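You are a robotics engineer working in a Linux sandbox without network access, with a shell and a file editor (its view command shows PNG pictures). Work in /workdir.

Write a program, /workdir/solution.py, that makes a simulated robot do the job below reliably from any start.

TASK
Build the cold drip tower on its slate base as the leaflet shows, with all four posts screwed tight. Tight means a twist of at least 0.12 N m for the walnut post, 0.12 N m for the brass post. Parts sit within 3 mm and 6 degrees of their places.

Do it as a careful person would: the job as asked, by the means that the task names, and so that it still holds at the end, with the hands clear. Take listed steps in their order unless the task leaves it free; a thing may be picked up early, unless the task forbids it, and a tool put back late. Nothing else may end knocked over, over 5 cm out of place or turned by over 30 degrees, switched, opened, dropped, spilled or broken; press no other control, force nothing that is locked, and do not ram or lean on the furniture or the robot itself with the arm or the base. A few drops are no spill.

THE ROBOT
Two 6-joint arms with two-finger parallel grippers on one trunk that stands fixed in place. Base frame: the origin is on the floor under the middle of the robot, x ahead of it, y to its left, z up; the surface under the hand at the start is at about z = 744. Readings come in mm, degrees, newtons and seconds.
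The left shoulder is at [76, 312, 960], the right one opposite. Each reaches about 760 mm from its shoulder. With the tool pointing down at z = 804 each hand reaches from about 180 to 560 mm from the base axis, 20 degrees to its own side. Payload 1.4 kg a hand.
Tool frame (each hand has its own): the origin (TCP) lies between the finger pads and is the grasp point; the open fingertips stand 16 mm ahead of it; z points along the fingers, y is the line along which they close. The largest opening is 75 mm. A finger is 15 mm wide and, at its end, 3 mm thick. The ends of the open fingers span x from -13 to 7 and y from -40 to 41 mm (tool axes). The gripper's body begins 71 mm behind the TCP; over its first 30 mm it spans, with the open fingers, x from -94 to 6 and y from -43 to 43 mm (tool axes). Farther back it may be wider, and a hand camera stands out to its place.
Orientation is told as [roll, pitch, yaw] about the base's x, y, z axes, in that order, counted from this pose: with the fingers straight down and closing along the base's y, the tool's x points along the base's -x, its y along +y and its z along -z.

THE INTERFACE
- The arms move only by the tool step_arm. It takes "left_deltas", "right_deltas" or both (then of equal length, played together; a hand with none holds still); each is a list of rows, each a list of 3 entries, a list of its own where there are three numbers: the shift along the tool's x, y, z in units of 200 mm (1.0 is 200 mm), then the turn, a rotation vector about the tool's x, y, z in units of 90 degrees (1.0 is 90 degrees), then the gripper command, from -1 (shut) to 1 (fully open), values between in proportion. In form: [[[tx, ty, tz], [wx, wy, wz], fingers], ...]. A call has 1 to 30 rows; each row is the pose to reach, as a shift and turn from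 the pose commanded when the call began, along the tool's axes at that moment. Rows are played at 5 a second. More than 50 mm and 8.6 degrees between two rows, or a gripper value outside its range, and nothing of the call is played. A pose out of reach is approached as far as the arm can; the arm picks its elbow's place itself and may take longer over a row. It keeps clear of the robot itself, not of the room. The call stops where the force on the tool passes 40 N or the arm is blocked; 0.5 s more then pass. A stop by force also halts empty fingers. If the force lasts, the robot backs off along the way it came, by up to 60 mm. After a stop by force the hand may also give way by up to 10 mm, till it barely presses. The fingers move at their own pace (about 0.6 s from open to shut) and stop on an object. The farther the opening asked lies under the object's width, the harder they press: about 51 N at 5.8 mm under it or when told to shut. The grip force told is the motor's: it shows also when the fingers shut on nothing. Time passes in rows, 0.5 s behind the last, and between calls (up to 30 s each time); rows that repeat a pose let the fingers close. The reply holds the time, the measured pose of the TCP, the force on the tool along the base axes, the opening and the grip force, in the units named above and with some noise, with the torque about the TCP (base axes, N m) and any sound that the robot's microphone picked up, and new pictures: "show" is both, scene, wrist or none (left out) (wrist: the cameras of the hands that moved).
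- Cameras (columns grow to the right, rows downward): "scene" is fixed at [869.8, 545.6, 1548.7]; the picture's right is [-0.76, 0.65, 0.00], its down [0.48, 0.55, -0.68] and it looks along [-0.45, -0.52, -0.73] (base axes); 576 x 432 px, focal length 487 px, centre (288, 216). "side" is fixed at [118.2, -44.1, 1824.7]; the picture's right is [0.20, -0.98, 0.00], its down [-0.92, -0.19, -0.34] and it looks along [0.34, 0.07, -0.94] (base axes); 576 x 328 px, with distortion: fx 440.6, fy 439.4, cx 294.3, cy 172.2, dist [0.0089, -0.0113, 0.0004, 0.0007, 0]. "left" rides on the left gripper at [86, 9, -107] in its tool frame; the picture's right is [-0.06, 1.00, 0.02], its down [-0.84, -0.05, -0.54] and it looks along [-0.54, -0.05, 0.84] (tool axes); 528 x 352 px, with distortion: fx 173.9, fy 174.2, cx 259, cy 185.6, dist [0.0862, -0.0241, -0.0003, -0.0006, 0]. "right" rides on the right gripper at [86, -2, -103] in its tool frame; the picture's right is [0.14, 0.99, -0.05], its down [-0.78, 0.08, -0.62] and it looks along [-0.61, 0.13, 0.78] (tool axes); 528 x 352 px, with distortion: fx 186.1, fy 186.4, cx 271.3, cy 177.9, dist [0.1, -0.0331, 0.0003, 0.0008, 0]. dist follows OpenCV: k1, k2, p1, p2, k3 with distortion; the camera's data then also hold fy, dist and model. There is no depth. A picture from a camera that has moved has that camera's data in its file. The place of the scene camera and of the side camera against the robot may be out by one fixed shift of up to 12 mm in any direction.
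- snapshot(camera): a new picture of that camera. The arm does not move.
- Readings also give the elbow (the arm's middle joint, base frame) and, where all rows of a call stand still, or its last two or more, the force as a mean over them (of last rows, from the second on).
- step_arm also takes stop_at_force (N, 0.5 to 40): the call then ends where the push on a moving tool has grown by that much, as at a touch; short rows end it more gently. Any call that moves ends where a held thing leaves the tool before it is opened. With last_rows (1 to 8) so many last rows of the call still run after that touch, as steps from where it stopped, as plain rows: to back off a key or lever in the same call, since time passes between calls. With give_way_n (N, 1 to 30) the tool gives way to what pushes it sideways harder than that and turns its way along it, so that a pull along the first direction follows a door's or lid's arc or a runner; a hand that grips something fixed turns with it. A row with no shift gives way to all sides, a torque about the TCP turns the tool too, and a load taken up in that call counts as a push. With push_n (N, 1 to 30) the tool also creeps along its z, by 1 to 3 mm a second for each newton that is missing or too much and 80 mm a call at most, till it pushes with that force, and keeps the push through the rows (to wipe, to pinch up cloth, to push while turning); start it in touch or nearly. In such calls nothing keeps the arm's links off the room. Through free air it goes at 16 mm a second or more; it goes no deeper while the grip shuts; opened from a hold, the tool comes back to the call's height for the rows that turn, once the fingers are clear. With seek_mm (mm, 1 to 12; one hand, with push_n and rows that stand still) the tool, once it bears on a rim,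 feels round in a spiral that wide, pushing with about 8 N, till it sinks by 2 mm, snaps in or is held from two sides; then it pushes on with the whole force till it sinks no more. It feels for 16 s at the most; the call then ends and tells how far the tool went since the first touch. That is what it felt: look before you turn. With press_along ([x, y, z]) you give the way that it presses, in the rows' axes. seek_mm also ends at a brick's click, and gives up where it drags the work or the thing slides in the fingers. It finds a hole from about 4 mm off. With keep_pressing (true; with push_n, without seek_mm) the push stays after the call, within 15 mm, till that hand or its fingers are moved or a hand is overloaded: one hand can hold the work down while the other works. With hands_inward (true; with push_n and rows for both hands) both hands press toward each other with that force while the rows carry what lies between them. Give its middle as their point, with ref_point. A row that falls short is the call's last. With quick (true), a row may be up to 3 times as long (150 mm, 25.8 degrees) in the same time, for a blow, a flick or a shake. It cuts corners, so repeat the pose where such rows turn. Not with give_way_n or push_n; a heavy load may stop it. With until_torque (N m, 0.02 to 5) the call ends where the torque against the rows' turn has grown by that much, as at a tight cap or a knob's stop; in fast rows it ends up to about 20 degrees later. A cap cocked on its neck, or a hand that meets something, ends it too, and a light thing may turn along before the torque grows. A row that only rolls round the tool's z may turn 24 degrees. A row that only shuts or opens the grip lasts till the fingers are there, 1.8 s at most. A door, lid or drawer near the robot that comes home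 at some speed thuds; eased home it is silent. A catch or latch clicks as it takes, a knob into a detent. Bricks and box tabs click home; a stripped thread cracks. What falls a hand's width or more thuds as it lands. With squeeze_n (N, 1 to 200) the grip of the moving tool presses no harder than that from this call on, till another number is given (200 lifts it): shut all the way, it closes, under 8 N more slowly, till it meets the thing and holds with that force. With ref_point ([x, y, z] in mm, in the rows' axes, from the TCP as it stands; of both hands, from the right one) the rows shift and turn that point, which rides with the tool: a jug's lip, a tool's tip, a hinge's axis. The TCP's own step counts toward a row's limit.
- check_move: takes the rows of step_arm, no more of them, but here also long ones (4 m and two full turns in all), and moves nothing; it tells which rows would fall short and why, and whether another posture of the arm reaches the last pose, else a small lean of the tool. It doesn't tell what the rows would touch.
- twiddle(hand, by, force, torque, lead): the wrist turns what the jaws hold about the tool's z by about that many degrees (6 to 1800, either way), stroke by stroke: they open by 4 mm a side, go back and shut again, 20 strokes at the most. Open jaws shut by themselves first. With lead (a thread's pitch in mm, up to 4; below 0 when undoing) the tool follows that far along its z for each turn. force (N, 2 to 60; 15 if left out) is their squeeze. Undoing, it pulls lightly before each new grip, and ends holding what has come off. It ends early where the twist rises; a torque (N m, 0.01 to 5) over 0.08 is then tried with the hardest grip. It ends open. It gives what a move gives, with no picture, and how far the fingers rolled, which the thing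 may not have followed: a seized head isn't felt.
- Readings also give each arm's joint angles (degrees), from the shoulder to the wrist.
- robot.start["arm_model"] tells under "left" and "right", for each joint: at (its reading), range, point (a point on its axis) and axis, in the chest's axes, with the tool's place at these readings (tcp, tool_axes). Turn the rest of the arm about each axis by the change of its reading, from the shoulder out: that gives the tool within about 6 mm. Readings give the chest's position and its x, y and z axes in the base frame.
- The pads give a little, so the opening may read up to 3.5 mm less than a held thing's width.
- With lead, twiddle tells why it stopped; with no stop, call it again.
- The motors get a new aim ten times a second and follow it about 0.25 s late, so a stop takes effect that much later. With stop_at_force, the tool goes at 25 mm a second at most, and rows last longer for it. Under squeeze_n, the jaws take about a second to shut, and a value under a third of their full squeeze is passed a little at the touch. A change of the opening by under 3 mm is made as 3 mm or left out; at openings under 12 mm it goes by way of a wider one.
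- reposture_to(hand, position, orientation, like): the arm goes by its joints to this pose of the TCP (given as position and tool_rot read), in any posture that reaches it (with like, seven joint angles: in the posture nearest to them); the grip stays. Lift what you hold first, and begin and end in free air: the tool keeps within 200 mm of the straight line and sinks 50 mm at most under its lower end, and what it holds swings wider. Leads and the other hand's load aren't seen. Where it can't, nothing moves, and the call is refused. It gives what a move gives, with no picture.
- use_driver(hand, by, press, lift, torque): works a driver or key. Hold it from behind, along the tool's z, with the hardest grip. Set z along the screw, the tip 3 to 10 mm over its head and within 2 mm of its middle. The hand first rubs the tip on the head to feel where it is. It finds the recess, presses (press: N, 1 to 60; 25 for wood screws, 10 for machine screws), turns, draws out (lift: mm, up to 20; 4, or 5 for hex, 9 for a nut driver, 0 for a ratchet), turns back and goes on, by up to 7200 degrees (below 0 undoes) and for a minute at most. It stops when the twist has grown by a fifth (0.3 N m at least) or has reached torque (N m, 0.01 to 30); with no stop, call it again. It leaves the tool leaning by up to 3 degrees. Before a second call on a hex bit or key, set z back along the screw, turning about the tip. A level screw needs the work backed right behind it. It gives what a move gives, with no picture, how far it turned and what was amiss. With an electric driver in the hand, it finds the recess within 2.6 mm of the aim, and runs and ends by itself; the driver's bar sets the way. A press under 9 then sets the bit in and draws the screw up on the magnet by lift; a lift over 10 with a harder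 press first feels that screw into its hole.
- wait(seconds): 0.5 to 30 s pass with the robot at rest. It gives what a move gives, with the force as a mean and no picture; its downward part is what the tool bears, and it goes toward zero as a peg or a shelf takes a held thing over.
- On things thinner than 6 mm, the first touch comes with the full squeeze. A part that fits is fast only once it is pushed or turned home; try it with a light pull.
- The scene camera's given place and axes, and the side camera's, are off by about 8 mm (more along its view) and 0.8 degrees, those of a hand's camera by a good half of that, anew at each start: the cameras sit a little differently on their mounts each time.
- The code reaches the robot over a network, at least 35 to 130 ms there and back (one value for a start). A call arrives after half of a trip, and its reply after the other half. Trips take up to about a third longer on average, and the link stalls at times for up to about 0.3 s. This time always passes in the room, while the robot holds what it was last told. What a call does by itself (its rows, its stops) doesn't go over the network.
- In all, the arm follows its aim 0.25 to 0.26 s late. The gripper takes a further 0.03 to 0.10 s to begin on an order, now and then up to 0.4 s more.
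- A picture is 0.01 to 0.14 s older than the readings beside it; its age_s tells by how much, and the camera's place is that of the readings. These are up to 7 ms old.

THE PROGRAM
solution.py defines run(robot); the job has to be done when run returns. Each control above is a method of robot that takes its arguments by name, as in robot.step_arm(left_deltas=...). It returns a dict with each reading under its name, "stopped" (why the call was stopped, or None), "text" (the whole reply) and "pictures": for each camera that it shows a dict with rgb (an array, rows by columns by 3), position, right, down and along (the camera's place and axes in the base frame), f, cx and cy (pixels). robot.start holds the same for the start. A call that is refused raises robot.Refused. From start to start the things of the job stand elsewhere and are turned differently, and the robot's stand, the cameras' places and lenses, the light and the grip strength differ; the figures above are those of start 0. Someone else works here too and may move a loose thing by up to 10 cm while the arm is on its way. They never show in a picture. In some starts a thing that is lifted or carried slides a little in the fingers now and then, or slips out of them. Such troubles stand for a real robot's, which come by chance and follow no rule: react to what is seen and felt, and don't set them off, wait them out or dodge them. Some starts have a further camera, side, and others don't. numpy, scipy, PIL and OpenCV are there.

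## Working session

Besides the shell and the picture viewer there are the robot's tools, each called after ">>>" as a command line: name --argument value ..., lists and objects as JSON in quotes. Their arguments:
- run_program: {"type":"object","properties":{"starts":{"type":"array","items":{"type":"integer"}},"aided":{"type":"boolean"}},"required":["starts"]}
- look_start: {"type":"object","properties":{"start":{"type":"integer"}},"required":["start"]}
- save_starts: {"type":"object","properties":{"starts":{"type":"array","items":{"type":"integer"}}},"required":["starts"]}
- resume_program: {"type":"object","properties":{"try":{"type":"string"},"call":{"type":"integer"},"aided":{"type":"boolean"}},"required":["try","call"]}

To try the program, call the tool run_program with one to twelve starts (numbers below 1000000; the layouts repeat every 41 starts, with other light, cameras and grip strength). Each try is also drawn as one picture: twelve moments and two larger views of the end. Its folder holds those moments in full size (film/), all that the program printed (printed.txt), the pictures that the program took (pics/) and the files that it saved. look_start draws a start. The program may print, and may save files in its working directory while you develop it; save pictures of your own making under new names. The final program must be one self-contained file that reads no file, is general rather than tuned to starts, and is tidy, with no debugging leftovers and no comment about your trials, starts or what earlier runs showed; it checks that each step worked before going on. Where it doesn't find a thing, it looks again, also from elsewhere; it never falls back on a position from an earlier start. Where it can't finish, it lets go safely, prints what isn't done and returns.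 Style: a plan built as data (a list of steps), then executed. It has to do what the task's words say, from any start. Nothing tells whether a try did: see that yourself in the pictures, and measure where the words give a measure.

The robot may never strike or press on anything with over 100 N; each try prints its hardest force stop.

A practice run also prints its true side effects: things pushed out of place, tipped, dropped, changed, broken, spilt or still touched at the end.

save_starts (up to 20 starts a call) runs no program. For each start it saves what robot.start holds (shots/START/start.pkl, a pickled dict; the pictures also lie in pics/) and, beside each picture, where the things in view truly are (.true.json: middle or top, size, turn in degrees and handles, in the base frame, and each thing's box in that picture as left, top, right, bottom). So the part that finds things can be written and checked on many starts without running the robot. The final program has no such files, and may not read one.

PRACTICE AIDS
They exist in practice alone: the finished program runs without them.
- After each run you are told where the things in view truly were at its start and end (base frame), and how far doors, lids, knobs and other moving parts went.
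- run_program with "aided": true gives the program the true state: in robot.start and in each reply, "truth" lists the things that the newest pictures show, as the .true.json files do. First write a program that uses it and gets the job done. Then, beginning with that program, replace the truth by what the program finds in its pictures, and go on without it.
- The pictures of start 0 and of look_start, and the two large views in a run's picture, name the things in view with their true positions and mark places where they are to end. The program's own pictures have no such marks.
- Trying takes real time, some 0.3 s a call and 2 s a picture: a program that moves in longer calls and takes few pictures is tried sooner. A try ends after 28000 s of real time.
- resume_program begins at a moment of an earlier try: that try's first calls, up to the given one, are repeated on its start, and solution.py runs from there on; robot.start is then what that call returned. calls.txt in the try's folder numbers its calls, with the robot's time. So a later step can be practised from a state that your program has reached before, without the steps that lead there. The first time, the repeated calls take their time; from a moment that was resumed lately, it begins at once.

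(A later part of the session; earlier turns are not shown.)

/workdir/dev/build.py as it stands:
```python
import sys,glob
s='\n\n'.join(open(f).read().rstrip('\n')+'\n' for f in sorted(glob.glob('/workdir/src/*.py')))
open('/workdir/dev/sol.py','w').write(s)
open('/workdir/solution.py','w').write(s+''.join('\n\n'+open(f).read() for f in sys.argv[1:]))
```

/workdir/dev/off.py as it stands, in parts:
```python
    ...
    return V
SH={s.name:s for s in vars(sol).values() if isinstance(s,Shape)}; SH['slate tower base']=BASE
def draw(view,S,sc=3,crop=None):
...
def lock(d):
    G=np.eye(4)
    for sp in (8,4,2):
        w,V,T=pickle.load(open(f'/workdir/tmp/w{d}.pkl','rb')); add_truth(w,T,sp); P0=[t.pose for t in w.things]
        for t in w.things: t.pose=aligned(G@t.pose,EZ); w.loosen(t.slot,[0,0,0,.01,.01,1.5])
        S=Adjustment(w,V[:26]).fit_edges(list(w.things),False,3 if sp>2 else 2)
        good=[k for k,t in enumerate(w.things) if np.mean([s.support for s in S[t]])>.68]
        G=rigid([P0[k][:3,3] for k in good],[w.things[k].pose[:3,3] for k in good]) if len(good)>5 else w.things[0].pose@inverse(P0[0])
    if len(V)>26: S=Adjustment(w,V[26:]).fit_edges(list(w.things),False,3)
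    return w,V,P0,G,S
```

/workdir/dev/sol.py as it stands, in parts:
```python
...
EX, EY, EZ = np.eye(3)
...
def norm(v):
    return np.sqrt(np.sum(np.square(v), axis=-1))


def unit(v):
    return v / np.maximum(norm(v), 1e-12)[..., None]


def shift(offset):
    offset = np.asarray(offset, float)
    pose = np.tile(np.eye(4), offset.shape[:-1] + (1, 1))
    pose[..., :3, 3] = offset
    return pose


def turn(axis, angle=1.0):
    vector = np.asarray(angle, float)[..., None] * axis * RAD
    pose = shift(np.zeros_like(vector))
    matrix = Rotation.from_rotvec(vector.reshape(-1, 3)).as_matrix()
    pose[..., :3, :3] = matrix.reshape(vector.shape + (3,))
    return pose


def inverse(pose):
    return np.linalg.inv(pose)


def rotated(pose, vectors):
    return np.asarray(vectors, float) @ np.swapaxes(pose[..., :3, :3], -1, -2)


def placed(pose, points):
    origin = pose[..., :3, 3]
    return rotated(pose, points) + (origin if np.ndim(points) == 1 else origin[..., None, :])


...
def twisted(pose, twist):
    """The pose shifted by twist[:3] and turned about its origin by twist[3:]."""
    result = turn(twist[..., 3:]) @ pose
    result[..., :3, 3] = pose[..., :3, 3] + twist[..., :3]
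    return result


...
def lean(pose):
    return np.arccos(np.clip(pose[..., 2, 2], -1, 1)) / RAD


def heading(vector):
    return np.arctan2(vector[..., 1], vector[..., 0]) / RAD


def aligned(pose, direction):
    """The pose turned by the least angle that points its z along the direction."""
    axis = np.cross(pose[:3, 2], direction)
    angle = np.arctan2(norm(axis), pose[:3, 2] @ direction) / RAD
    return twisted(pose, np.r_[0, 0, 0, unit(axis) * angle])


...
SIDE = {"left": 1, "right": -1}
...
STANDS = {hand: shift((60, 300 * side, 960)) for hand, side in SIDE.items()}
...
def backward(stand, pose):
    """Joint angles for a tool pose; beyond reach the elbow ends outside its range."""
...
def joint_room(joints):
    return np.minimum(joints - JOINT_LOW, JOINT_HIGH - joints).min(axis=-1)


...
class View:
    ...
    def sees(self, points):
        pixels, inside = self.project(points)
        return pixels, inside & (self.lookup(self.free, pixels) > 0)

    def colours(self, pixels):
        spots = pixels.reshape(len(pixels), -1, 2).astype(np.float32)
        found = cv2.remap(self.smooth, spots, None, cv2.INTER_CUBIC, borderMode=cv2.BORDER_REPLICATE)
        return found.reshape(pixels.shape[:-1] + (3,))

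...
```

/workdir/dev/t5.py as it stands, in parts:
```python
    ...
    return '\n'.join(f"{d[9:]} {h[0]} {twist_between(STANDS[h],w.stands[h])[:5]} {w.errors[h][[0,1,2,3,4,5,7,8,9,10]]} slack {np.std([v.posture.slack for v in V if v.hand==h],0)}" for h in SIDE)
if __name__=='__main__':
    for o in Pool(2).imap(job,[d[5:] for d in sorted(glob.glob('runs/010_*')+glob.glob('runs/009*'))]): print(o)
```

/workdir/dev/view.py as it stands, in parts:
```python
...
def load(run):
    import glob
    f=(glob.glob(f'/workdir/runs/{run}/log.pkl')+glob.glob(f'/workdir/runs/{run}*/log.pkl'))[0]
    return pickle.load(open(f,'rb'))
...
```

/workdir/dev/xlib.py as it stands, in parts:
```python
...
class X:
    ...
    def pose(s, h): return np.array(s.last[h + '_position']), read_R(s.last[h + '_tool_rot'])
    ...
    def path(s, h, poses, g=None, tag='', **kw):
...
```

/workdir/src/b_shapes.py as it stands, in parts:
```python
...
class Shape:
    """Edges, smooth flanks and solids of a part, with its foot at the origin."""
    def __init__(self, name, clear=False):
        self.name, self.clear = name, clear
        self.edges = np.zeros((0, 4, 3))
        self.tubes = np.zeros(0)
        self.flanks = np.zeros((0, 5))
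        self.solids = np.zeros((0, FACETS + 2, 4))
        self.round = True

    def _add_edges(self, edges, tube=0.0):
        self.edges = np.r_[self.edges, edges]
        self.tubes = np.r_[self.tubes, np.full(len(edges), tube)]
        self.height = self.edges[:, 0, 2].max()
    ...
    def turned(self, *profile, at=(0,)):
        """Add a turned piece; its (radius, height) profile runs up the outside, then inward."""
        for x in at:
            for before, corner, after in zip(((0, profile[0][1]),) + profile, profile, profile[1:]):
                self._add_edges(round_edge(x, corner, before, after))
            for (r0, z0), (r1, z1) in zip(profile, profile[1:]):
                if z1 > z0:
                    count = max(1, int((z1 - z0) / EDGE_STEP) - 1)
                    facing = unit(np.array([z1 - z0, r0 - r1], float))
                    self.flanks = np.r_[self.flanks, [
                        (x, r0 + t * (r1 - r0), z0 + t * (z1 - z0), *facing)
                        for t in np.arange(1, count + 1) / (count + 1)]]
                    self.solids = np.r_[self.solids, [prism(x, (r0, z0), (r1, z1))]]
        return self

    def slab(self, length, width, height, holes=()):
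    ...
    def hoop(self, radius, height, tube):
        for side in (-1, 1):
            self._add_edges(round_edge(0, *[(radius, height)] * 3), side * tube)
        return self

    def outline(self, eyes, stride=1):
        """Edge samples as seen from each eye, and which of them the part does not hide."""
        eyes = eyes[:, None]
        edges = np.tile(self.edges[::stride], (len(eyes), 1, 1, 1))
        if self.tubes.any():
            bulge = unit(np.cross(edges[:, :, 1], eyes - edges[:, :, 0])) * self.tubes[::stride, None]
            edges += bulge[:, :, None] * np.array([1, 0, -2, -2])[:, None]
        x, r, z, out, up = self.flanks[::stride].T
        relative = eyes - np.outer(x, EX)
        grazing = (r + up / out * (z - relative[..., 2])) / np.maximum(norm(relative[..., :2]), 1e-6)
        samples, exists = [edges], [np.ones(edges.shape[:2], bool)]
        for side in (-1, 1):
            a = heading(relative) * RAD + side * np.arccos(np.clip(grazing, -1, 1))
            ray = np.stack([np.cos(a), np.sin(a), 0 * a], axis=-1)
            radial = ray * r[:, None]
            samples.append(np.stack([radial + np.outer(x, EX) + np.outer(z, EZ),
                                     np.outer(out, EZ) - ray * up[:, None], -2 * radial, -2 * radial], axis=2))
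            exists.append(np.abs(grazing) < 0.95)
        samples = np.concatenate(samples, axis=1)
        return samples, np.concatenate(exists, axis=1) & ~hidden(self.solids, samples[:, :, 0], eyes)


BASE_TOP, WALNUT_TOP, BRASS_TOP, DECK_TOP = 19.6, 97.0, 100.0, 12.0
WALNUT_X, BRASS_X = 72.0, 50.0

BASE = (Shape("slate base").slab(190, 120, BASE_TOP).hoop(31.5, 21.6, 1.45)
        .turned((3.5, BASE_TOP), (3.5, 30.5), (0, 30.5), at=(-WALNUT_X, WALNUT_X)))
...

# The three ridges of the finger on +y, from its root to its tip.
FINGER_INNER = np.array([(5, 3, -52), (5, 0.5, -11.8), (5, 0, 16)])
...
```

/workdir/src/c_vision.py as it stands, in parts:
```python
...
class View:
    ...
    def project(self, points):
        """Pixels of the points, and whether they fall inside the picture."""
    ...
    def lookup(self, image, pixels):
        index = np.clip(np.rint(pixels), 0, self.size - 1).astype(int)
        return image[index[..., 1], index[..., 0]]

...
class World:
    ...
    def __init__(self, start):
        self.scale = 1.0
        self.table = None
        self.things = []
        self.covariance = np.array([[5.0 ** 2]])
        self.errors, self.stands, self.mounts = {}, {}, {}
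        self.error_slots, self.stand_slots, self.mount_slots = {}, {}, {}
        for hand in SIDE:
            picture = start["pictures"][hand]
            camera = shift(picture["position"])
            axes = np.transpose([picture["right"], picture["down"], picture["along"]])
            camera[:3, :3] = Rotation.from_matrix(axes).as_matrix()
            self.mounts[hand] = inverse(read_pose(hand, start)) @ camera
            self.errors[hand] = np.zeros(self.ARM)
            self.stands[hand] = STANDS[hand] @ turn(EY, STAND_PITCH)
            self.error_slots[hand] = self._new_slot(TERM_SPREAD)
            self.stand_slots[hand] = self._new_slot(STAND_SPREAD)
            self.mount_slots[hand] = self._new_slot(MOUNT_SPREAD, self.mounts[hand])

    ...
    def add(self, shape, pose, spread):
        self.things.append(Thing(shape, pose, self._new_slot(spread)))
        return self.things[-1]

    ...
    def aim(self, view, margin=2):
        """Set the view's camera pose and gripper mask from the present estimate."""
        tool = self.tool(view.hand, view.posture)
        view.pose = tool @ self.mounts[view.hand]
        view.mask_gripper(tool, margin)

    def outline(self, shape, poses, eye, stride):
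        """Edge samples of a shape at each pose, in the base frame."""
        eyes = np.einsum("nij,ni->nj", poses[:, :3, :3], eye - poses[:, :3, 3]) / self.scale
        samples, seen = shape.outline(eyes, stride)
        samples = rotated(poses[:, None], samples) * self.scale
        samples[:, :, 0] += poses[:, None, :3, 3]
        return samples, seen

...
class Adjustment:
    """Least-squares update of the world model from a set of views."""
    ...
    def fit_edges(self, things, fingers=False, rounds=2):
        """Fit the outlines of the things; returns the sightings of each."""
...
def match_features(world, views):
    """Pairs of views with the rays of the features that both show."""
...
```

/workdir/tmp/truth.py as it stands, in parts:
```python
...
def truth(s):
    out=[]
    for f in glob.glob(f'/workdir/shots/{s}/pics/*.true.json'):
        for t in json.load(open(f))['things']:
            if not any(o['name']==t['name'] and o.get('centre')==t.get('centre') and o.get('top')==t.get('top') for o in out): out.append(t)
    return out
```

View /workdir/tmp/a.png

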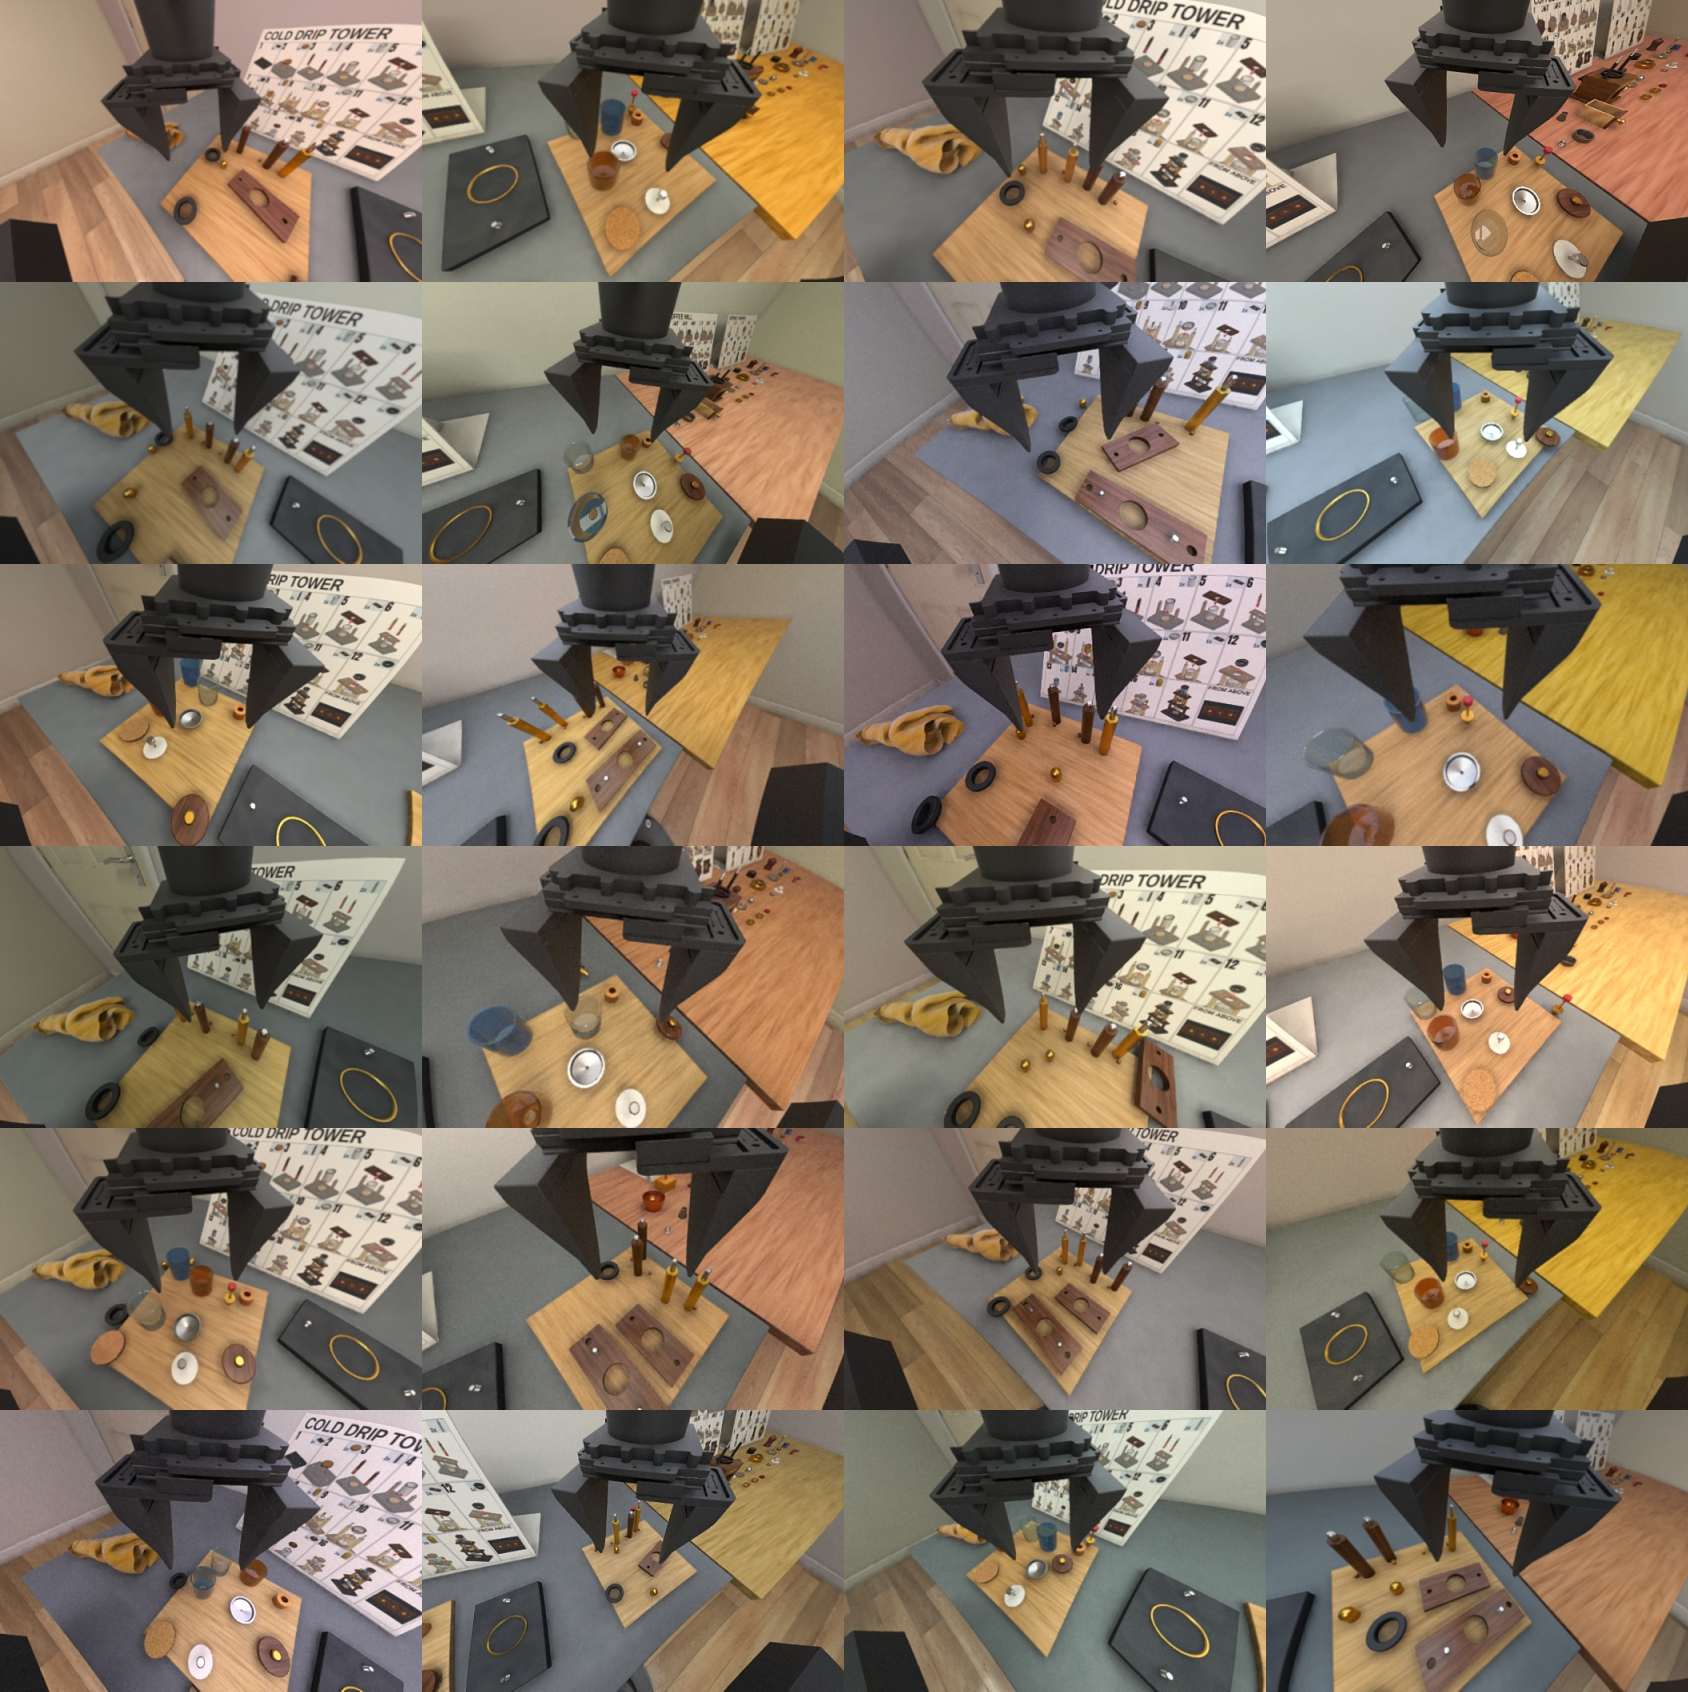

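```bash
cd /workdir && cat > dev/t7.py <<'E'
from off import *
import glob,collections
def tint(c):
    l=np.log(np.maximum(c,0)+8); return np.stack([l.mean(-1),l[...,0]-l[...,1],l[...,1]-l[...,2]],-1)
def ringp(r,z,n=6): a=np.arange(n)*2*np.pi/n; return np.c_[r*np.cos(a),r*np.sin(a),0*a+z]
def axisp(a,b,n=4): return np.outer(np.linspace(a,b,n),EZ)
PR={'slate base':[np.array(list(product((-80,0,80),(-45,45),(17,))))],'cork coaster':[ringp(18,7)],'glass server':[axisp(20,55)],'long deck':[np.array(list(product((-75,-35,35,75),(-18,18),(10,))))],'short deck':[np.array(list(product((-55,-30,30,55),(-18,18),(10,))))],'black seat ring':[ringp(19.5,13)],'brass finial':[axisp(8,14,2)],'amber grounds glass':[axisp(25,50)],'blue water glass':[axisp(25,60)],'white filter':[ringp(15,4)],'drip spreader':[ringp(14,7)],'drip nozzle':[axisp(72,72,1),axisp(18,28,2)],'walnut cover':[ringp(18,11),axisp(21,21,1)],'walnut post':[axisp(15,85)]}
C=collections.defaultdict(list)
for f in sorted(glob.glob('tmp/k010*.pkl')):
    w,V,S=pickle.load(open(f,'rb')); z=w.things[0].pose[2,3]
    G=np.array(list(product(range(250,680,12),range(-450,520,12),[z])))
    for h in SIDE:
        vs=[v for v in V if v.hand==h]; c=np.concatenate([tint(v.colours(v.sees(G)[0]))[v.sees(G)[1]] for v in vs]); warm=c[:,1]+c[:,2]
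        g=c[warm<np.percentile(warm,15)+.12]; ref=np.r_[np.percentile(g[:,0],60),np.median(g[:,1:],0)]
        C['board',0].append(c[(warm>ref[1]+ref[2]+.35)&(c[:,0]>ref[0]-.2)]-ref); C['table',0].append(g[g[:,0]>ref[0]-.3]-ref)
        for t in w.things:
            for k,P in enumerate(PR[t.shape.name]):
                P=placed(t.pose,P*w.scale); c=[tint(v.colours(v.sees(P)[0]))[v.sees(P)[1]]-ref for v in vs if norm(P[0]-v.eye)<2.8*v.focus[0]]
                if sum(map(len,c))>3*len(P): C[t.shape.name,k].append(np.concatenate(c))
for k,l in C.items():
    a=np.concatenate(l); m=np.median(a,0); print(f'{k[0]:20}',m,'all',1.48*np.median(abs(a-m),0),'between',np.std([np.median(x,0) for x in l],0))
E
python3 dev/t7.py
```

```text
board                [0.11 0.24 0.39] all [0.16 0.05 0.07] between [0.09 0.03 0.05]
table                [-0. -0.  0.] all [0.1  0.01 0.01] between [0.01 0.   0.  ]
short deck           [-0.3   0.35  0.19] all [0.17 0.07 0.07] between [0.11 0.04 0.04]
black seat ring      [-0.72  0.04  0.01] all [0.21 0.02 0.02] between [0.16 0.01 0.01]
walnut post          [-1.08  0.48  0.55] all [0.2  0.06 0.14] between [0.13 0.04 0.1 ]
slate base           [-0.51  0.   -0.02] all [0.11 0.01 0.02] between [0.08 0.01 0.01]
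cork coaster         [0.06 0.31 0.44] all [0.1  0.04 0.09] between [0.08 0.03 0.06]
glass server         [0.02 0.12 0.23] all [0.15 0.06 0.11] between [0.11 0.06 0.09]
amber grounds glass  [-0.64  0.52  0.53] all [0.3  0.18 0.28] between [0.12 0.06 0.11]
white filter         [0.53 0.05 0.06] all [0.17 0.02 0.02] between [0.11 0.03 0.02]
drip spreader        [0.46 0.03 0.02] all [0.32 0.04 0.06] between [0.14 0.03 0.04]
blue water glass     [-0.48 -0.16 -0.17] all [0.2  0.05 0.12] between [0.1  0.02 0.07]
drip nozzle          [-0.13  0.9  -0.03] all [0.13 0.09 0.06] between [0.08 0.05 0.06]
drip nozzle          [-0.27  0.34  0.94] all [0.38 0.09 0.23] between [0.13 0.04 0.09]
walnut cover         [-0.37  0.36  0.2 ] all [0.18 0.09 0.12] between [0.1  0.06 0.09]
walnut cover         [0.15 0.23 0.7 ] all [0.35 0.11 0.19] between [0.17 0.06 0.11]
brass finial         [-0.6   0.33  0.92] all [0.47 0.14 0.44] between [0.27 0.07 0.3 ]
long deck            [-0.27  0.34  0.21] all [0.2  0.08 0.11] between [0.12 0.03 0.02]
```

```bash
cd /workdir && cat > dev/t7.py <<'E'
from off import *
sys.path.insert(0,'tmp'); from truth import truth
def mint(h,p):
    az=heading(p-STANDS[h][:3,3])
    for t in range(0,91):
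        q=backward(STANDS[h],shift(p)@turn(EZ,az)@turn(EY,180-t))
        if joint_room(q)>2 and q[2]>-60: return t
    return 99
for s in range(41):
    b=[t for t in truth(s) if 'slate' in t['name']][0]; k=b['size'][0]/190; B=shift((*b['centre'][:2],b['foot_top_z'][0]))@turn(EZ,b['yaw'])
    f=lambda x,z:[mint(h,placed(B,(x*k,0,z*k))) for h in SIDE]
    g=lambda x,z:max(f(x,z),f(-x,z),key=min)
    print(s,b['centre'][:2],int(b['yaw']%180),round(k,2),'walnut',g(72,120),'brass',g(50,225),'deck',f(0,268),'finial',g(50,275),'cover',f(0,343))
E
python3 dev/t7.py | tr -d ',' | sed 's/\.0//g'
```

```text
0 [502 -83] 1 16 walnut [42 24] brass [47 29] deck [44 25] finial [53 36] cover [55 38]
1 [348 -16] 95 13 walnut [0 0] brass [1 8] deck [13 11] finial [10 16] cover [27 24]
2 [391 -4] 102 0.97 walnut [11 0] brass [16 4] deck [14 13] finial [23 12] cover [26 25]
3 [492 -71] 10 14 walnut [36 23] brass [41 28] deck [39 23] finial [47 34] cover [50 36]
4 [404 -29] 11 0.93 walnut [11 7] brass [17 11] deck [15 9] finial [22 17] cover [26 19]
5 [414 50] 18 0.95 walnut [3 22] brass [10 27] deck [11 23] finial [17 33] cover [23 34]
6 [429 -3] 85 0.99 walnut [13 0] brass [7 19] deck [18 17] finial [14 25] cover [29 29]
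7 [432 -79] 92 17 walnut [4 4] brass [20 14] deck [34 17] finial [28 22] cover [47 30]
8 [469 -55] 94 0.99 walnut [8 12] brass [21 20] deck [33 20] finial [28 26] cover [44 32]
9 [392 -120] 84 0.97 walnut [5 0] brass [17 0] deck [29 3] finial [23 8] cover [39 16]
10 [461 -69] 85 0.93 walnut [10 9] brass [21 15] deck [32 15] finial [27 21] cover [41 25]
11 [376 96] 92 16 walnut [0 24] brass [4 12] deck [7 27] finial [12 20] cover [22 39]
12 [394 -76] 165 11 walnut [23 0] brass [28 6] deck [25 8] finial [34 14] cover [36 21]
13 [402 -115] 160 0.97 walnut [4 0] brass [36 4] deck [32 7] finial [41 12] cover [42 20]
14 [312 8] 1 13 walnut [0 0] brass [4 6] deck [6 8] finial [12 13] cover [20 21]
15 [427 27] 84 12 walnut [8 0] brass [16 10] deck [17 23] finial [23 18] cover [29 36]
16 [541 116] 49 0.94 walnut [18 57] brass [25 58] deck [26 51] finial [30 62] cover [36 59]
17 [436 47] 175 12 walnut [12 23] brass [18 28] deck [14 26] finial [24 34] cover [27 37]
18 [342 70] 84 0.96 walnut [0 0] brass [0 4] deck [3 16] finial [7 11] cover [16 28]
19 [472 28] 151 12 walnut [24 22] brass [29 29] deck [24 30] finial [35 36] cover [36 42]
20 [465 15] 113 16 walnut [23 9] brass [30 21] deck [26 30] finial [36 29] cover [39 42]
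21 [496 119] 88 0.95 walnut [8 21] brass [14 32] deck [15 43] finial [20 37] cover [26 52]
22 [441 -36] 170 17 walnut [27 14] brass [33 22] deck [29 20] finial [39 30] cover [42 35]
23 [418 79] 74 11 walnut [0 0] brass [8 15] deck [12 30] finial [15 22] cover [25 41]
24 [499 -74] 9 0.94 walnut [37 22] brass [41 26] deck [39 22] finial [46 32] cover [48 33]
25 [530 -48] 173 0.99 walnut [43 30] brass [46 34] deck [41 31] finial [51 40] cover [51 41]
26 [429 -20] 143 15 walnut [24 6] brass [29 16] deck [24 19] finial [35 23] cover [37 32]
27 [390 -56] 83 16 walnut [18 0] brass [11 11] deck [24 13] finial [19 19] cover [38 27]
28 [416 -78] 97 0.95 walnut [0 0] brass [14 7] deck [27 10] finial [20 13] cover [38 21]
29 [394 -23] 49 11 walnut [0 10] brass [11 15] deck [17 13] finial [18 22] cover [30 25]
30 [349 53] 8 14 walnut [0 0] brass [5 19] deck [8 17] finial [13 26] cover [22 30]
31 [481 35] 77 0.98 walnut [14 4] brass [20 17] deck [22 30] finial [26 23] cover [33 40]
32 [312 63] 19 0.99 walnut [0 0] brass [0 1] deck [1 12] finial [5 21] cover [16 24]
33 [470 -40] 11 0.95 walnut [26 19] brass [30 23] deck [28 18] finial [35 29] cover [38 29]
34 [535 -10] 81 0.99 walnut [18 33] brass [29 38] deck [38 36] finial [35 43] cover [48 46]
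35 [404 -15] 179 0.94 walnut [12 8] brass [17 13] deck [14 11] finial [23 19] cover [25 22]
36 [454 -11] 160 0.93 walnut [23 14] brass [26 20] deck [21 18] finial [31 25] cover [31 29]
37 [449 -154] 176 12 walnut [43 4] brass [47 10] deck [44 10] finial [52 17] cover [54 23]
38 [455 -42] 179 12 walnut [27 16] brass [32 22] deck [29 18] finial [38 28] cover [40 31]
39 [487 -22] 80 13 walnut [10 23] brass [22 29] deck [32 26] finial [28 35] cover [43 38]
40 [446 39] 170 17 walnut [18 24] brass [25 32] deck [21 31] finial [32 38] cover [35 43]
```

```bash
cd /workdir && python3 - <<'E'
s=open('src/b_shapes.py').read()
s=s.replace("""        self.round = True

""","""        self.round = True
        self.paint = []
        self.profile = None

""",1)
s=s.replace('''then inward."""
''','''then inward."""
        self.profile = np.array(profile, float)
''')
s=s.replace('''    def outline(self, eyes, stride=1):''','''    def painted(self, colour, heights, radius=0.0, spots=None):
        """Note the colour that shows at these heights, on a circle or at the given spots."""
        if spots is None:
            spots = turn(EZ, np.arange(0, 360, 60 if radius else 360))[:, :2, 0] * radius
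        self.paint.append((colour, np.array([(*spot, z) for spot in spots for z in heights], float)))
        return self

    def outline(self, eyes, stride=1):''')
a=s.index("BASE = (Shape"); b=s.index("# The three ridges")
s=s[:a]+'''# Brightness, redness and yellowness against the table's grey: mean and spread.
COLOURS = {"table": [(0, 0, 0), (0.16, 0.03, 0.04)], "board": [(0.1, 0.24, 0.39), (0.2, 0.06, 0.09)],
           "slate": [(-0.55, 0, -0.02), (0.17, 0.04, 0.05)], "black": [(-0.85, 0.04, 0.02), (0.28, 0.06, 0.07)],
           "walnut": [(-0.4, 0.35, 0.2), (0.24, 0.09, 0.11)], "shaded walnut": [(-1.05, 0.48, 0.48), (0.3, 0.09, 0.2)],
           "cork": [(0.06, 0.31, 0.44), (0.17, 0.06, 0.1)], "glass": [(0, 0.08, 0.15), (0.22, 0.1, 0.18)],
           "amber": [(-0.6, 0.55, 0.53), (0.3, 0.17, 0.28)], "blue": [(-0.48, -0.16, -0.17), (0.25, 0.07, 0.14)],
           "white": [(0.55, 0.05, 0.06), (0.2, 0.04, 0.05)], "steel": [(0.5, 0.03, 0.03), (0.33, 0.05, 0.07)],
           "red": [(-0.15, 0.85, 0), (0.28, 0.2, 0.14)], "brass": [(-0.35, 0.3, 0.98), (0.45, 0.12, 0.3)],
           "beech": [(-0.3, 0.45, 0.55), (0.35, 0.12, 0.2)]}

BASE = (Shape("slate base").slab(190, 120, BASE_TOP).hoop(31.5, 21.6, 1.45)
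        .turned((3.5, BASE_TOP), (3.5, 30.5), (0, 30.5), at=(-WALNUT_X, WALNUT_X))
        .painted("slate", [17], spots=product((-80, -40, 0, 40, 80), (-47, 47))))
LONG_DECK = (Shape("long deck").slab(170, 58, DECK_TOP, [(0, 19.2), (-WALNUT_X, 5.2), (WALNUT_X, 5.2)])
             .turned((3.5, DECK_TOP), (3.5, 22.7), (0, 22.7), at=(-BRASS_X, BRASS_X))
             .painted("walnut", [9], spots=product((-75, -38, 38, 75), (-18, 18))))
SHORT_DECK = (Shape("short deck").slab(128, 58, DECK_TOP, [(0, 19.2), (-BRASS_X, 4.1), (BRASS_X, 4.1)])
              .painted("walnut", [9], spots=product((-55, -28, 28, 55), (-18, 18))))
COASTER = Shape("cork coaster").turned((28.4, 0), (28.5, 8.6), (0, 8.6)).painted("cork", [7], 20)
WALNUT_POST = (Shape("walnut post").turned((9.9, 0), (9.9, WALNUT_TOP), (4.7, WALNUT_TOP), (4.6, 107.5), (0, 107.5))
               .painted("shaded walnut", [16, 48, 80]))
BRASS_POST = (Shape("brass post").turned((9, 0), (9, BRASS_TOP), (3.8, BRASS_TOP), (3.8, 123), (0, 123))
              .painted("brass", [16, 48, 80]))
SERVER = Shape("glass server", clear=True).turned((26.9, 0), (27.9, 69.5), (25.5, 69.5)).painted("glass", [24, 48])
RING = (Shape("seat ring").turned((18.5, 0), (19, 7.5), (23.9, 7.5), (23.9, 16), (14.8, 16), (14.8, 0))
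        .painted("black", [12], 19.5))
AMBER_GLASS = (Shape("amber glass", clear=True).turned((13.6, 0), (14, 13.4), (27, 13.4), (27, 65.7), (24.5, 65.7))
               .painted("amber", [24, 48]))
BLUE_GLASS = (Shape("blue glass", clear=True).turned((13.6, 0), (14, 13.4), (27, 13.4), (27, 79.7), (24.5, 79.7))
              .painted("blue", [24, 48]))
FILTER = (Shape("white filter").turned((22.3, 0), (22.8, 5.6), (2.5, 5.6), (2.5, 29.7), (6.9, 29.7), (6.7, 40), (0, 40))
          .painted("white", [4], 15))
SPREADER = (Shape("drip spreader").turned((23.2, 0), (23.5, 4.2), (27.7, 4.2), (28, 14.4), (24.8, 14.4), (24.8, 8))
            .painted("steel", [8], 14))
NOZZLE = (Shape("drip nozzle").turned((5.8, 0), (6.6, 27), (11.6, 27), (11.6, 29.2), (2.3, 29.2), (2.3, 66.7),
                                      (7.5, 66.7), (7.3, 77.5), (0, 77.5))
          .painted("red", [72]).painted("brass", [16, 24]))
COVER = (Shape("walnut cover").turned((23.6, 0), (24, 4.5), (27.3, 4.5), (27.6, 12.9), (7.5, 12.9), (6.6, 25.5), (0, 25.5))
         .painted("walnut", [10], 19).painted("brass", [20]))
FINIAL = Shape("brass finial").turned((9, 0), (9.2, 19.2), (5, 25), (0, 25)).painted("brass", [8, 16])
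HOLDER = Shape("wooden holder").turned((15.2, 0), (15.3, 26), (7.2, 26), (7.2, 0)).painted("beech", [16], 10)

'''+s[b:]
open('src/b_shapes.py','w').write(s)
s=open('src/c_vision.py').read()
s=s.replace("        self.things = []\n","        self.things = []\n        self.greys = {}\n")
open('src/c_vision.py','w').write(s)
s=open('dev/off.py').read()
s=s.replace("SH['slate tower base']=BASE","SH.update({'slate tower base':BASE,'black seat ring':RING,'amber grounds glass':AMBER_GLASS,'blue water glass':BLUE_GLASS})")
open('dev/off.py','w').write(s)
E
cat > src/d_finding.py <<'E'
# ----------------------------------------------------------------- finding

CELL = 4.0
AREA_LOW, AREA_HIGH = np.array([120.0, -680.0]), np.array([760.0, 680.0])
AREA = np.stack(np.meshgrid(*map(np.arange, AREA_LOW, AREA_HIGH, (CELL, CELL)), indexing="ij"), axis=-1)
BOARD_THICKNESS = 10.0
DIRECTIONS = 12


def at_height(spots, z):
    return np.concatenate([spots, np.full(spots.shape[:-1] + (1,), z)], axis=-1)


def on_map(raster, points):
    index = np.clip(np.rint((points[..., :2] - AREA_LOW) / CELL), 0, np.array(raster.shape) - 1).astype(int)
    return raster[index[..., 0], index[..., 1]]


def tint(rgb):
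    level = np.log(np.maximum(rgb, 0) + 8)
    return np.stack([level.mean(axis=-1), level[..., 0] - level[..., 1], level[..., 1] - level[..., 2]], axis=-1)


def table_grey(views, height):
    """The tint of the bare table in one camera's views."""
    spots = at_height(AREA[30:-20:3, 50:-40:3], height)
    tints = []
    for view in views:
        pixels, seen = view.sees(spots)
        tints.append(tint(view.lookup(view.smooth, pixels[seen])))
    tints = np.concatenate(tints)
    warmth = tints[:, 1] + tints[:, 2]
    cool = tints[warmth < np.percentile(warmth, 15) + 0.12]
    return np.r_[np.percentile(cool[:, 0], 60), np.median(cool[:, 1:], axis=0)]


def triangulate(matches):
    points = []
    for first, second, a, b in matches:
        a, b, line = rotated(first.pose, a), rotated(second.pose, b), second.eye - first.eye
        normal = np.cross(a, b)
        depth = np.sum(np.cross(line, b) * normal, axis=1) / norm(normal) ** 2
        good = (norm(normal) > 0.25) & (np.abs(unit(normal) @ line) < 2) & (depth > 150)
        points.append((first.eye + a * depth[:, None])[good])
    return np.concatenate(points)


def edge_maps(view):
    """Edge strength for each direction, once sharp and once spread out."""
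    image = cv2.GaussianBlur(view.smooth, (0, 0), 0.6)
    dx, dy = cv2.Sobel(image, -1, 1, 0) / 8, cv2.Sobel(image, -1, 0, 1) / 8
    xx, xy, yy = (dx * dx).sum(axis=2), (dx * dy).sum(axis=2), (dy * dy).sum(axis=2)
    size, angle = np.sqrt(xx + yy), np.arctan2(2 * xy, xx - yy) / 2
    strength = size ** 2 / (size ** 2 + 8) * np.sqrt(size / (cv2.dilate(size, np.ones((7, 7), np.uint8)) + 1e-6))
    maps = np.zeros((2, DIRECTIONS) + size.shape, np.uint8)
    for k in range(DIRECTIONS):
        maps[0, k] = 255 * strength * cv2.pow(np.cos(angle - np.float32(k * np.pi / DIRECTIONS)), 10)
        maps[1, k] = cv2.dilate(maps[0, k], cv2.getStructuringElement(cv2.MORPH_ELLIPSE, (5, 5)))
    return maps


class Finder:
    """Searches a set of views for parts, by their colours and outlines."""

    SAMPLES = 48

    def __init__(self, world, views):
        self.world, self.views = world, views
        self.maps = {view: edge_maps(view) for view in views}
        self.tints = {view: (tint(view.smooth) - world.greys[view.hand]).astype(np.float32) for view in views}
        self.layers, self.rasters, self.outlines = {}, {}, {}
        self.random = np.random.default_rng(0)
        for view in views:
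            world.aim(view)

    @staticmethod
    def nearness(view, points):
        return 1 / (1 + (norm(points - view.eye) / (view.focus[0] + 200)) ** 6)

    def raster(self, colour, height):
        """For each cell of the table's area, how well the views agree on this colour at this height."""
        level = round(height / CELL)
        if level not in self.layers:
            spots = at_height(AREA, level * CELL).reshape(-1, 3)
            self.layers[level] = []
            for view in self.views:
                weights = self.nearness(view, spots)
                cells = np.flatnonzero(weights > 0.08)
                pixels, seen = view.sees(spots[cells])
                self.layers[level].append((cells[seen].astype(np.int32), weights[cells[seen]].astype(np.float32),
                                           view.lookup(self.tints[view], pixels[seen])))
        if (colour, level) not in self.rasters:
            mean, spread = np.array(COLOURS[colour], np.float32)
            votes, total = np.zeros((2, AREA.size // 2))
            for cells, weights, tints in self.layers[level]:
                votes[cells] += weights * np.exp(-0.2 * np.square((tints - mean) / spread).sum(axis=1))
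                total[cells] += weights
            self.rasters[colour, level] = (votes / (total + 0.1)).reshape(AREA.shape[:2])
        return self.rasters[colour, level]

    def colour_scores(self, shape, poses):
        scores = np.ones(len(poses))
        for colour, spots in shape.paint:
            points = placed(poses, spots * self.world.scale)
            levels, found = np.rint(points[..., 2] / CELL), np.zeros(points.shape[:2])
            for level in np.unique(levels):
                found[levels == level] = on_map(self.raster(colour, level * CELL), points[levels == level])
            scores *= found.mean(axis=1) ** (1 / len(shape.paint))
        return scores

    def _outline(self, shape, way):
        """An even choice of a shape's edge points and tangents, as seen from one direction."""
        if (shape, way) not in self.outlines:
            eye = unit(np.array(way, float)) * 320
            samples, seen = shape.outline(eye[None])
            point, tangent, first, second = np.moveaxis(samples[seen], 1, 0)
            across = np.cross(tangent, unit(eye - point))
            border = np.sum(across * first, axis=1) * np.sum(across * second, axis=1) > 0
            share = np.cumsum(norm(across) * np.where(border, 1, 0.4))
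            chosen = np.searchsorted(share, (np.arange(self.SAMPLES) + 0.5) / self.SAMPLES * share[-1])
            self.outlines[shape, way] = np.r_[point[chosen], (point + 0.5 * tangent)[chosen]]
        return self.outlines[shape, way]

    def edge_scores(self, shape, poses, spread):
        votes, total = np.zeros((2, len(poses)))
        middles = placed(poses, EZ * shape.height / 2)
        for view in self.views:
            weights = self.nearness(view, middles)
            near = np.flatnonzero((weights > 0.12) & view.project(middles)[1])
            if len(near) == 0:
                continue
            eyes = np.einsum("nij,ni->nj", poses[near, :3, :3], view.eye - poses[near, :3, 3])
            ways = np.rint(unit(eyes) * 7).astype(int)
            _, first, index = np.unique(ways @ (400, 20, 1), return_index=True, return_inverse=True)
            outlines = np.array([self._outline(shape, tuple(way)) for way in ways[first].tolist()])
            pixels, seen = view.sees(placed(poses[near], outlines[index] * self.world.scale))
            seen, along = seen[:, :self.SAMPLES], pixels[:, self.SAMPLES:] - pixels[:, :self.SAMPLES]
            direction = np.rint((heading(along) + 90) * DIRECTIONS / 180).astype(int) % DIRECTIONS
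            column, row = np.moveaxis(np.rint(pixels[:, :self.SAMPLES] * seen[..., None]).astype(int), -1, 0)
            votes[near] += weights[near] * np.mean(self.maps[view][spread, direction, row, column] * seen, axis=1)
            total[near] += weights[near] * seen.mean(axis=1)
        return votes / 255 / (total + 0.15)

    def _climb(self, shape, poses, freedom):
        """Improve each pose by ever smaller random twists about the part's middle."""
        middle = shift(EZ * shape.height * self.world.scale / 2)
        rests, count = poses[:, 2, :3], len(poses)
        for size, spread in ((1, 1), (1, 1), (0.6, 1), (0.6, 0), (0.4, 0), (0.3, 0), (0.2, 0), (0.12, 0)):
            twists = self.random.normal(size=(count, 40, 6)) * freedom * size
            twists[:, 0] = 0
            tried = twisted((poses @ middle)[:, None], twists) @ inverse(middle)
            scores = self.edge_scores(shape, tried.reshape(-1, 4, 4), spread).reshape(count, -1)
            scores -= 0.05 * norm(tried[..., 2, :3] - rests[:, None])
            poses = tried[np.arange(count), scores.argmax(axis=1)]
        return poses, scores.max(axis=1)

    def _apart(self, shape, poses, others):
        """Which poses keep the part out of the other things."""
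        scale = self.world.scale
        spots = np.concatenate([spots for _, spots in shape.paint] + [[EZ * shape.height / 2]])
        points, apart = placed(poses, spots * scale), np.ones(len(poses), bool)
        for thing in others:
            local = placed(inverse(thing.pose), points) / scale
            extent = np.abs(thing.shape.edges[:, 0, :2]).max(axis=0)
            inside = (np.all(np.abs(local[..., :2]) < extent, axis=-1) & (norm(local[..., :2]) < thing.shape.radius)
                      & (local[..., 2] > -12) & (local[..., 2] < (thing.shape.height + 6 if thing.shape.round else 16)))
            apart &= inside.mean(axis=1) < 0.25
        return apart

    def search(self, shape, attitude, levels, others, where=None):
        """The best (score, pose) pairs of a shape resting in this attitude on one of the levels."""
        lying = 45 < lean(attitude) < 135
        turns = turn(EZ, np.arange(0, 360, 20) if lying else [0] if shape.round else np.arange(0, 180, 6))
        coarse = 1 if shape.round and shape.radius < 20 else 2
        spots = AREA[::coarse, ::coarse].reshape(-1, 2)
        spots = spots if where is None else spots[norm(spots - where[:2]) < 170]
        poses, scores = np.zeros((0, 4, 4)), np.zeros(0)
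        for level, turning in product(levels, turns):
            tried = shift(at_height(spots, level)) @ turning @ attitude
            found = self.colour_scores(shape, tried)
            poses, scores = np.r_[poses, tried[found > 0.2]], np.r_[scores, found[found > 0.2]]
        order = np.argsort(-scores)
        order = order[self._apart(shape, poses[order], others)][:15000 if len(turns) == 1 else 4000]
        if len(order) == 0:
            return []
        order = order[scores[order] > 0.5 * scores[order[0]]]
        poses = poses[order]
        scores = self.edge_scores(shape, poses, 1) * np.sqrt(scores[order])
        marks = placed(poses, np.array([(0, 0, 0), (0, 0, min(shape.height, 30))])).reshape(-1, 6)
        peaks = []
        while len(peaks) < 10 and scores.max() > 0:
            peaks.append(scores.argmax())
            scores[norm(marks - marks[peaks[-1]]) < 11] = 0
        tilt = 6 if lying or shape.radius > 20 else 0
        freedom = (2.5, 2.5, 1.5, tilt, tilt, 6 * lying) if shape.round else (2.5, 2.5, 2, 3, 3, 2)
        poses, scores = self._climb(shape, poses[peaks], np.array(freedom))
        scores *= np.sqrt(self.colour_scores(shape, poses)) * self._apart(shape, poses, others)
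        return [(scores[k], poses[k]) for k in np.argsort(-scores)]


def lying_attitude(shape, scale):
    return shift(EZ * 0.95 * shape.radius * scale) @ turn(EY, 90) @ shift(-EZ * shape.height * scale / 2)
E
python3 dev/build.py; cat > dev/t8.py <<'E'
from off import *
import glob
from multiprocessing import Pool
def job(d):
    w,V,T=pickle.load(open(f'tmp/w{d}.pkl','rb')); w.greys={}; t0=time.time()
    P=triangulate(match_features(w,V)); Q=P[(P[:,0]>200)&(P[:,0]<600)&(abs(P[:,1])<420)]
    zs=np.arange(700,800); z=zs[np.argmax([(abs(Q[:,2]-k)<3).sum() for k in zs])]
    for v in V: w.aim(v)
    for h in SIDE: w.greys[h]=table_grey([v for v in V if v.hand==h],z-10)
    F=Finder(w,V); r=[]
    for w.scale in (.94,1.,1.06): r.append((*F.search(BASE,np.eye(4),[z-10],[])[0],w.scale))
    sc,p,w.scale=max(r,key=lambda x:x[0]); b=w.add(BASE,aligned(p,EZ),[3,3,3,.05,.05,2]); w.covariance[0,0]=4
    S=Adjustment(w,V).fit_edges([b],False,3); tb=shift((*T[0]['centre'][:2],T[0]['foot_top_z'][0]))@turn(EZ,T[0]['yaw'])
    if tb[:3,0]@b.pose[:3,0]<0: tb=tb@turn(EZ,180)
    G=tb@inverse(b.pose)
    out=f"{d} z {z} {b.pose[2,3]:.1f} base {sc:.2f} scale {w.scale:.3f} {T[0]['size'][0]/190:.3f} t {time.time()-t0:.0f}\n"
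    lv=[b.pose[2,3],b.pose[2,3]+10*w.scale]
    for sh,n in [(LONG_DECK,1),(SHORT_DECK,1),(BLUE_GLASS,1),(AMBER_GLASS,1),(WALNUT_POST,2),(BRASS_POST,2),(RING,2),(COVER,1),(FILTER,1),(SPREADER,1),(NOZZLE,1),(SERVER,1),(COASTER,1),(HOLDER,1),(FINIAL,2)]:
        t0=time.time(); r=F.search(sh,np.eye(4),lv,w.things)
        if sh in (NOZZLE,FINIAL): r+=F.search(sh,lying_attitude(sh,w.scale),lv,w.things)
        r.sort(key=lambda x:-x[0]); out+=f' {sh.name.split()[0][:3]}{sh.name.split()[1][:3]}'
        for k in range(n+1):
            r=[x for x in r if F._apart(sh,x[1][None],w.things)[0]]
            if not r: break
            sc,p=r.pop(0)
            if k==n: out+=f' /{sc:.2f}'; break
            w.add(sh,p,[1.5,1.5,1.5,2,2,2]); c=placed(G@p,EZ*sh.height*w.scale/2); e=min([(norm(c-t['centre']),lean(p)-t['tilt']) for t in T if SH[t['name']] is sh]+[(99,0)])
            out+=f' {sc:.2f}'+(f'(E{e[0]:.0f},{e[1]:.0f})' if (e[0]>4 or abs(e[1])>5) and 'post' not in sh.name else '')
        if time.time()-t0>3: out+=f' {time.time()-t0:.0f}s'
    pickle.dump((w,V,P),open(f'tmp/f{d}.pkl','wb'))
    return out
if __name__=='__main__':
    for o in Pool(2).imap(job,[d[5:] for d in sorted(glob.glob('runs/010_*'))]): print(o.replace('0.','.'))
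E
time python3 dev/t8.py
```

```text
010_start41 z 762 748.3 base .69 scale 1.046 1.058 t 6
 londec .60 shodec .55 blugla .48 ambgla .50 walpos .51 .48 brapos .35 .26 /.21 searin .60 .55(E4,1) /.25 walcov .55 whifil .62 drispr .44 drinoz .38 /.11 glaser .36 /.28 corcoa .48 woohol .43(E99,0) brafin .34(E4,0) .30(E99,0) /.28 6s
010_start43 z 787 756.7 base .31 scale .957 .974 t 6
 londec .52 /.31 shodec .55 blugla .61 ambgla .59 walpos .47 .42 brapos .43 .41 searin .57(E5,3) .51 /.26 walcov .39(E10,6) /.23 whifil .57 /.21 drispr .43 drinoz .45(E5,0) /.11 glaser .53 /.22 corcoa .49 woohol .41(E99,0) /.15 brafin .38 .32(E5,0) /.19
010_start47 z 753 734.2 base .64 scale .976 .989 t 8
 londec .50 /.31 shodec .57(E4,1) blugla .46 ambgla .57 walpos .48 .44 brapos .43 .43 searin .54(E5,4) .51(E4,4) /.26 walcov .42 /.25 whifil .59 /.27 drispr .46 drinoz .44 /.13 glaser .46 /.24 corcoa .39 woohol .34(E99,0) brafin .39 .35 /.28 3s
010_start49 z 769 747.1 base .61 scale .982 .989 t 7
 londec .51 shodec .54 blugla .61 ambgla .56 walpos .55 .52 brapos .50 .49 searin .60 .52 walcov .49 whifil .55 /.34 drispr .41(E6,9) drinoz .47(E5,0) /.19 glaser .43(E6,-1) /.26 corcoa .49 woohol .41(E99,0) brafin .47(E4,0) .29(E99,0) /.27 5s
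010_start52 z 748 733.4 base .65 scale 1.053 1.058 t 7
 londec .50(E6,1) /.34 shodec .62(E6,1) blugla .48 ambgla .51 /.27 walpos .53 .45 brapos .24 .22 /.21 searin .60 .57 /.24 walcov .52 /.22 whifil .63 /.30 drispr .46 drinoz .48 /.11 glaser .46 /.27 corcoa .42 woohol .47(E99,0) /.14 brafin .43 .24(E5,0) 7s
010_start56 z 756 743.5 base .62 scale 1.001 1.016 t 7
 londec .55 shodec .51 blugla .60 ambgla .50 /.26 walpos .52 .48 brapos .28 .28 /.27 searin .60 .43(E4,-3) /.27 walcov .51 /.24 whifil .59 /.33 drispr .46(E6,6) drinoz .45 /.10 glaser .54 /.22 corcoa .56 woohol .46(E99,0) brafin .29(E99,0) .29(E99,0) /.25 6s
010_start58 z 755 733.9 base .53 scale 1.014 1.021 t 7
 londec .58 shodec .61 blugla .39 ambgla .49 walpos .56 .46 brapos .49 .41 searin .58(E5,2) .55(E7,-5) walcov .37(E4,-6) whifil .54 /.20 drispr .43(E10,10) drinoz .24 /.08 glaser .36 /.24 corcoa .42 /.20 woohol .28(E99,0) /.18 brafin .41(E5,0) .32(E5,0) /.29 5s
010_start69 z 796 766.9 base .26 scale .964 .947 t 8
 londec .34(E15,-10) shodec .41(E17,-12) /.30 blugla .47(E20,1) ambgla .44(E21,4) walpos .44 .43 brapos .40 .27 searin .51(E16,1) .25(E99,0) walcov .50(E21,2) /.16 whifil .18(E99,0) /.15 drispr .32(E19,2) /.25 drinoz .24(E9,0) /.09 glaser .38(E21,2) /.22 corcoa .32(E21,6) /.21 woohol .36(E99,0) /.15 brafin .36(E17,0) .31(E17,0) /.25 4s
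010_start72 z 743 732.4 base .58 scale .973 .979 t 7
 londec .55 shodec .61 blugla .45 ambgla .55 walpos .51 .51 brapos .30 .22 /.18 searin .61 .48 walcov .51 /.28 whifil .64 /.21 drispr .41 drinoz .39 /.14 glaser .51 /.25 corcoa .53 woohol .38(E99,0) brafin .30 .27(E99,0) /.25 5s
010_start74 z 746 733.9 base .66 scale .946 .953 t 7
 londec .54 shodec .59 blugla .61 ambgla .57 walpos .62 .56 brapos .40 .38 searin .64 .58 /.27 walcov .46(E4,-4) whifil .60 drispr .44(E2,5) drinoz .44 /.15 glaser .57 corcoa .48 woohol .40(E99,0) /.21 brafin .43 .39(E4,0) /.31 6s
010_start76 z 749 738.4 base .63 scale .930 .937 t 8
 londec .46 /.30 shodec .55 blugla .46 ambgla .56 walpos .51 .37 brapos .48 .37 searin .57 .47 /.23 walcov .46 whifil .59 /.23 drispr .45(E4,7) drinoz .38 glaser .44 /.28 corcoa .50 woohol .44(E99,0) /.15 brafin .43 .42 /.30 5s
010_start81 z 758 746.6 base .58 scale 1.064 1.074 t 7
 londec .54 shodec .60 blugla .53 ambgla .50 walpos .61 .56 brapos .39 .37 searin .62 .57 /.24 walcov .46 whifil .59 /.19 drispr .39 drinoz .43 /.13 glaser .38(E5,0) /.27 corcoa .38(E5,4) woohol .41(E99,0) /.23 brafin .43 .37 /.27 6s
real	2m41.051s
user	4m54.799s
sys	0m8.781s
```

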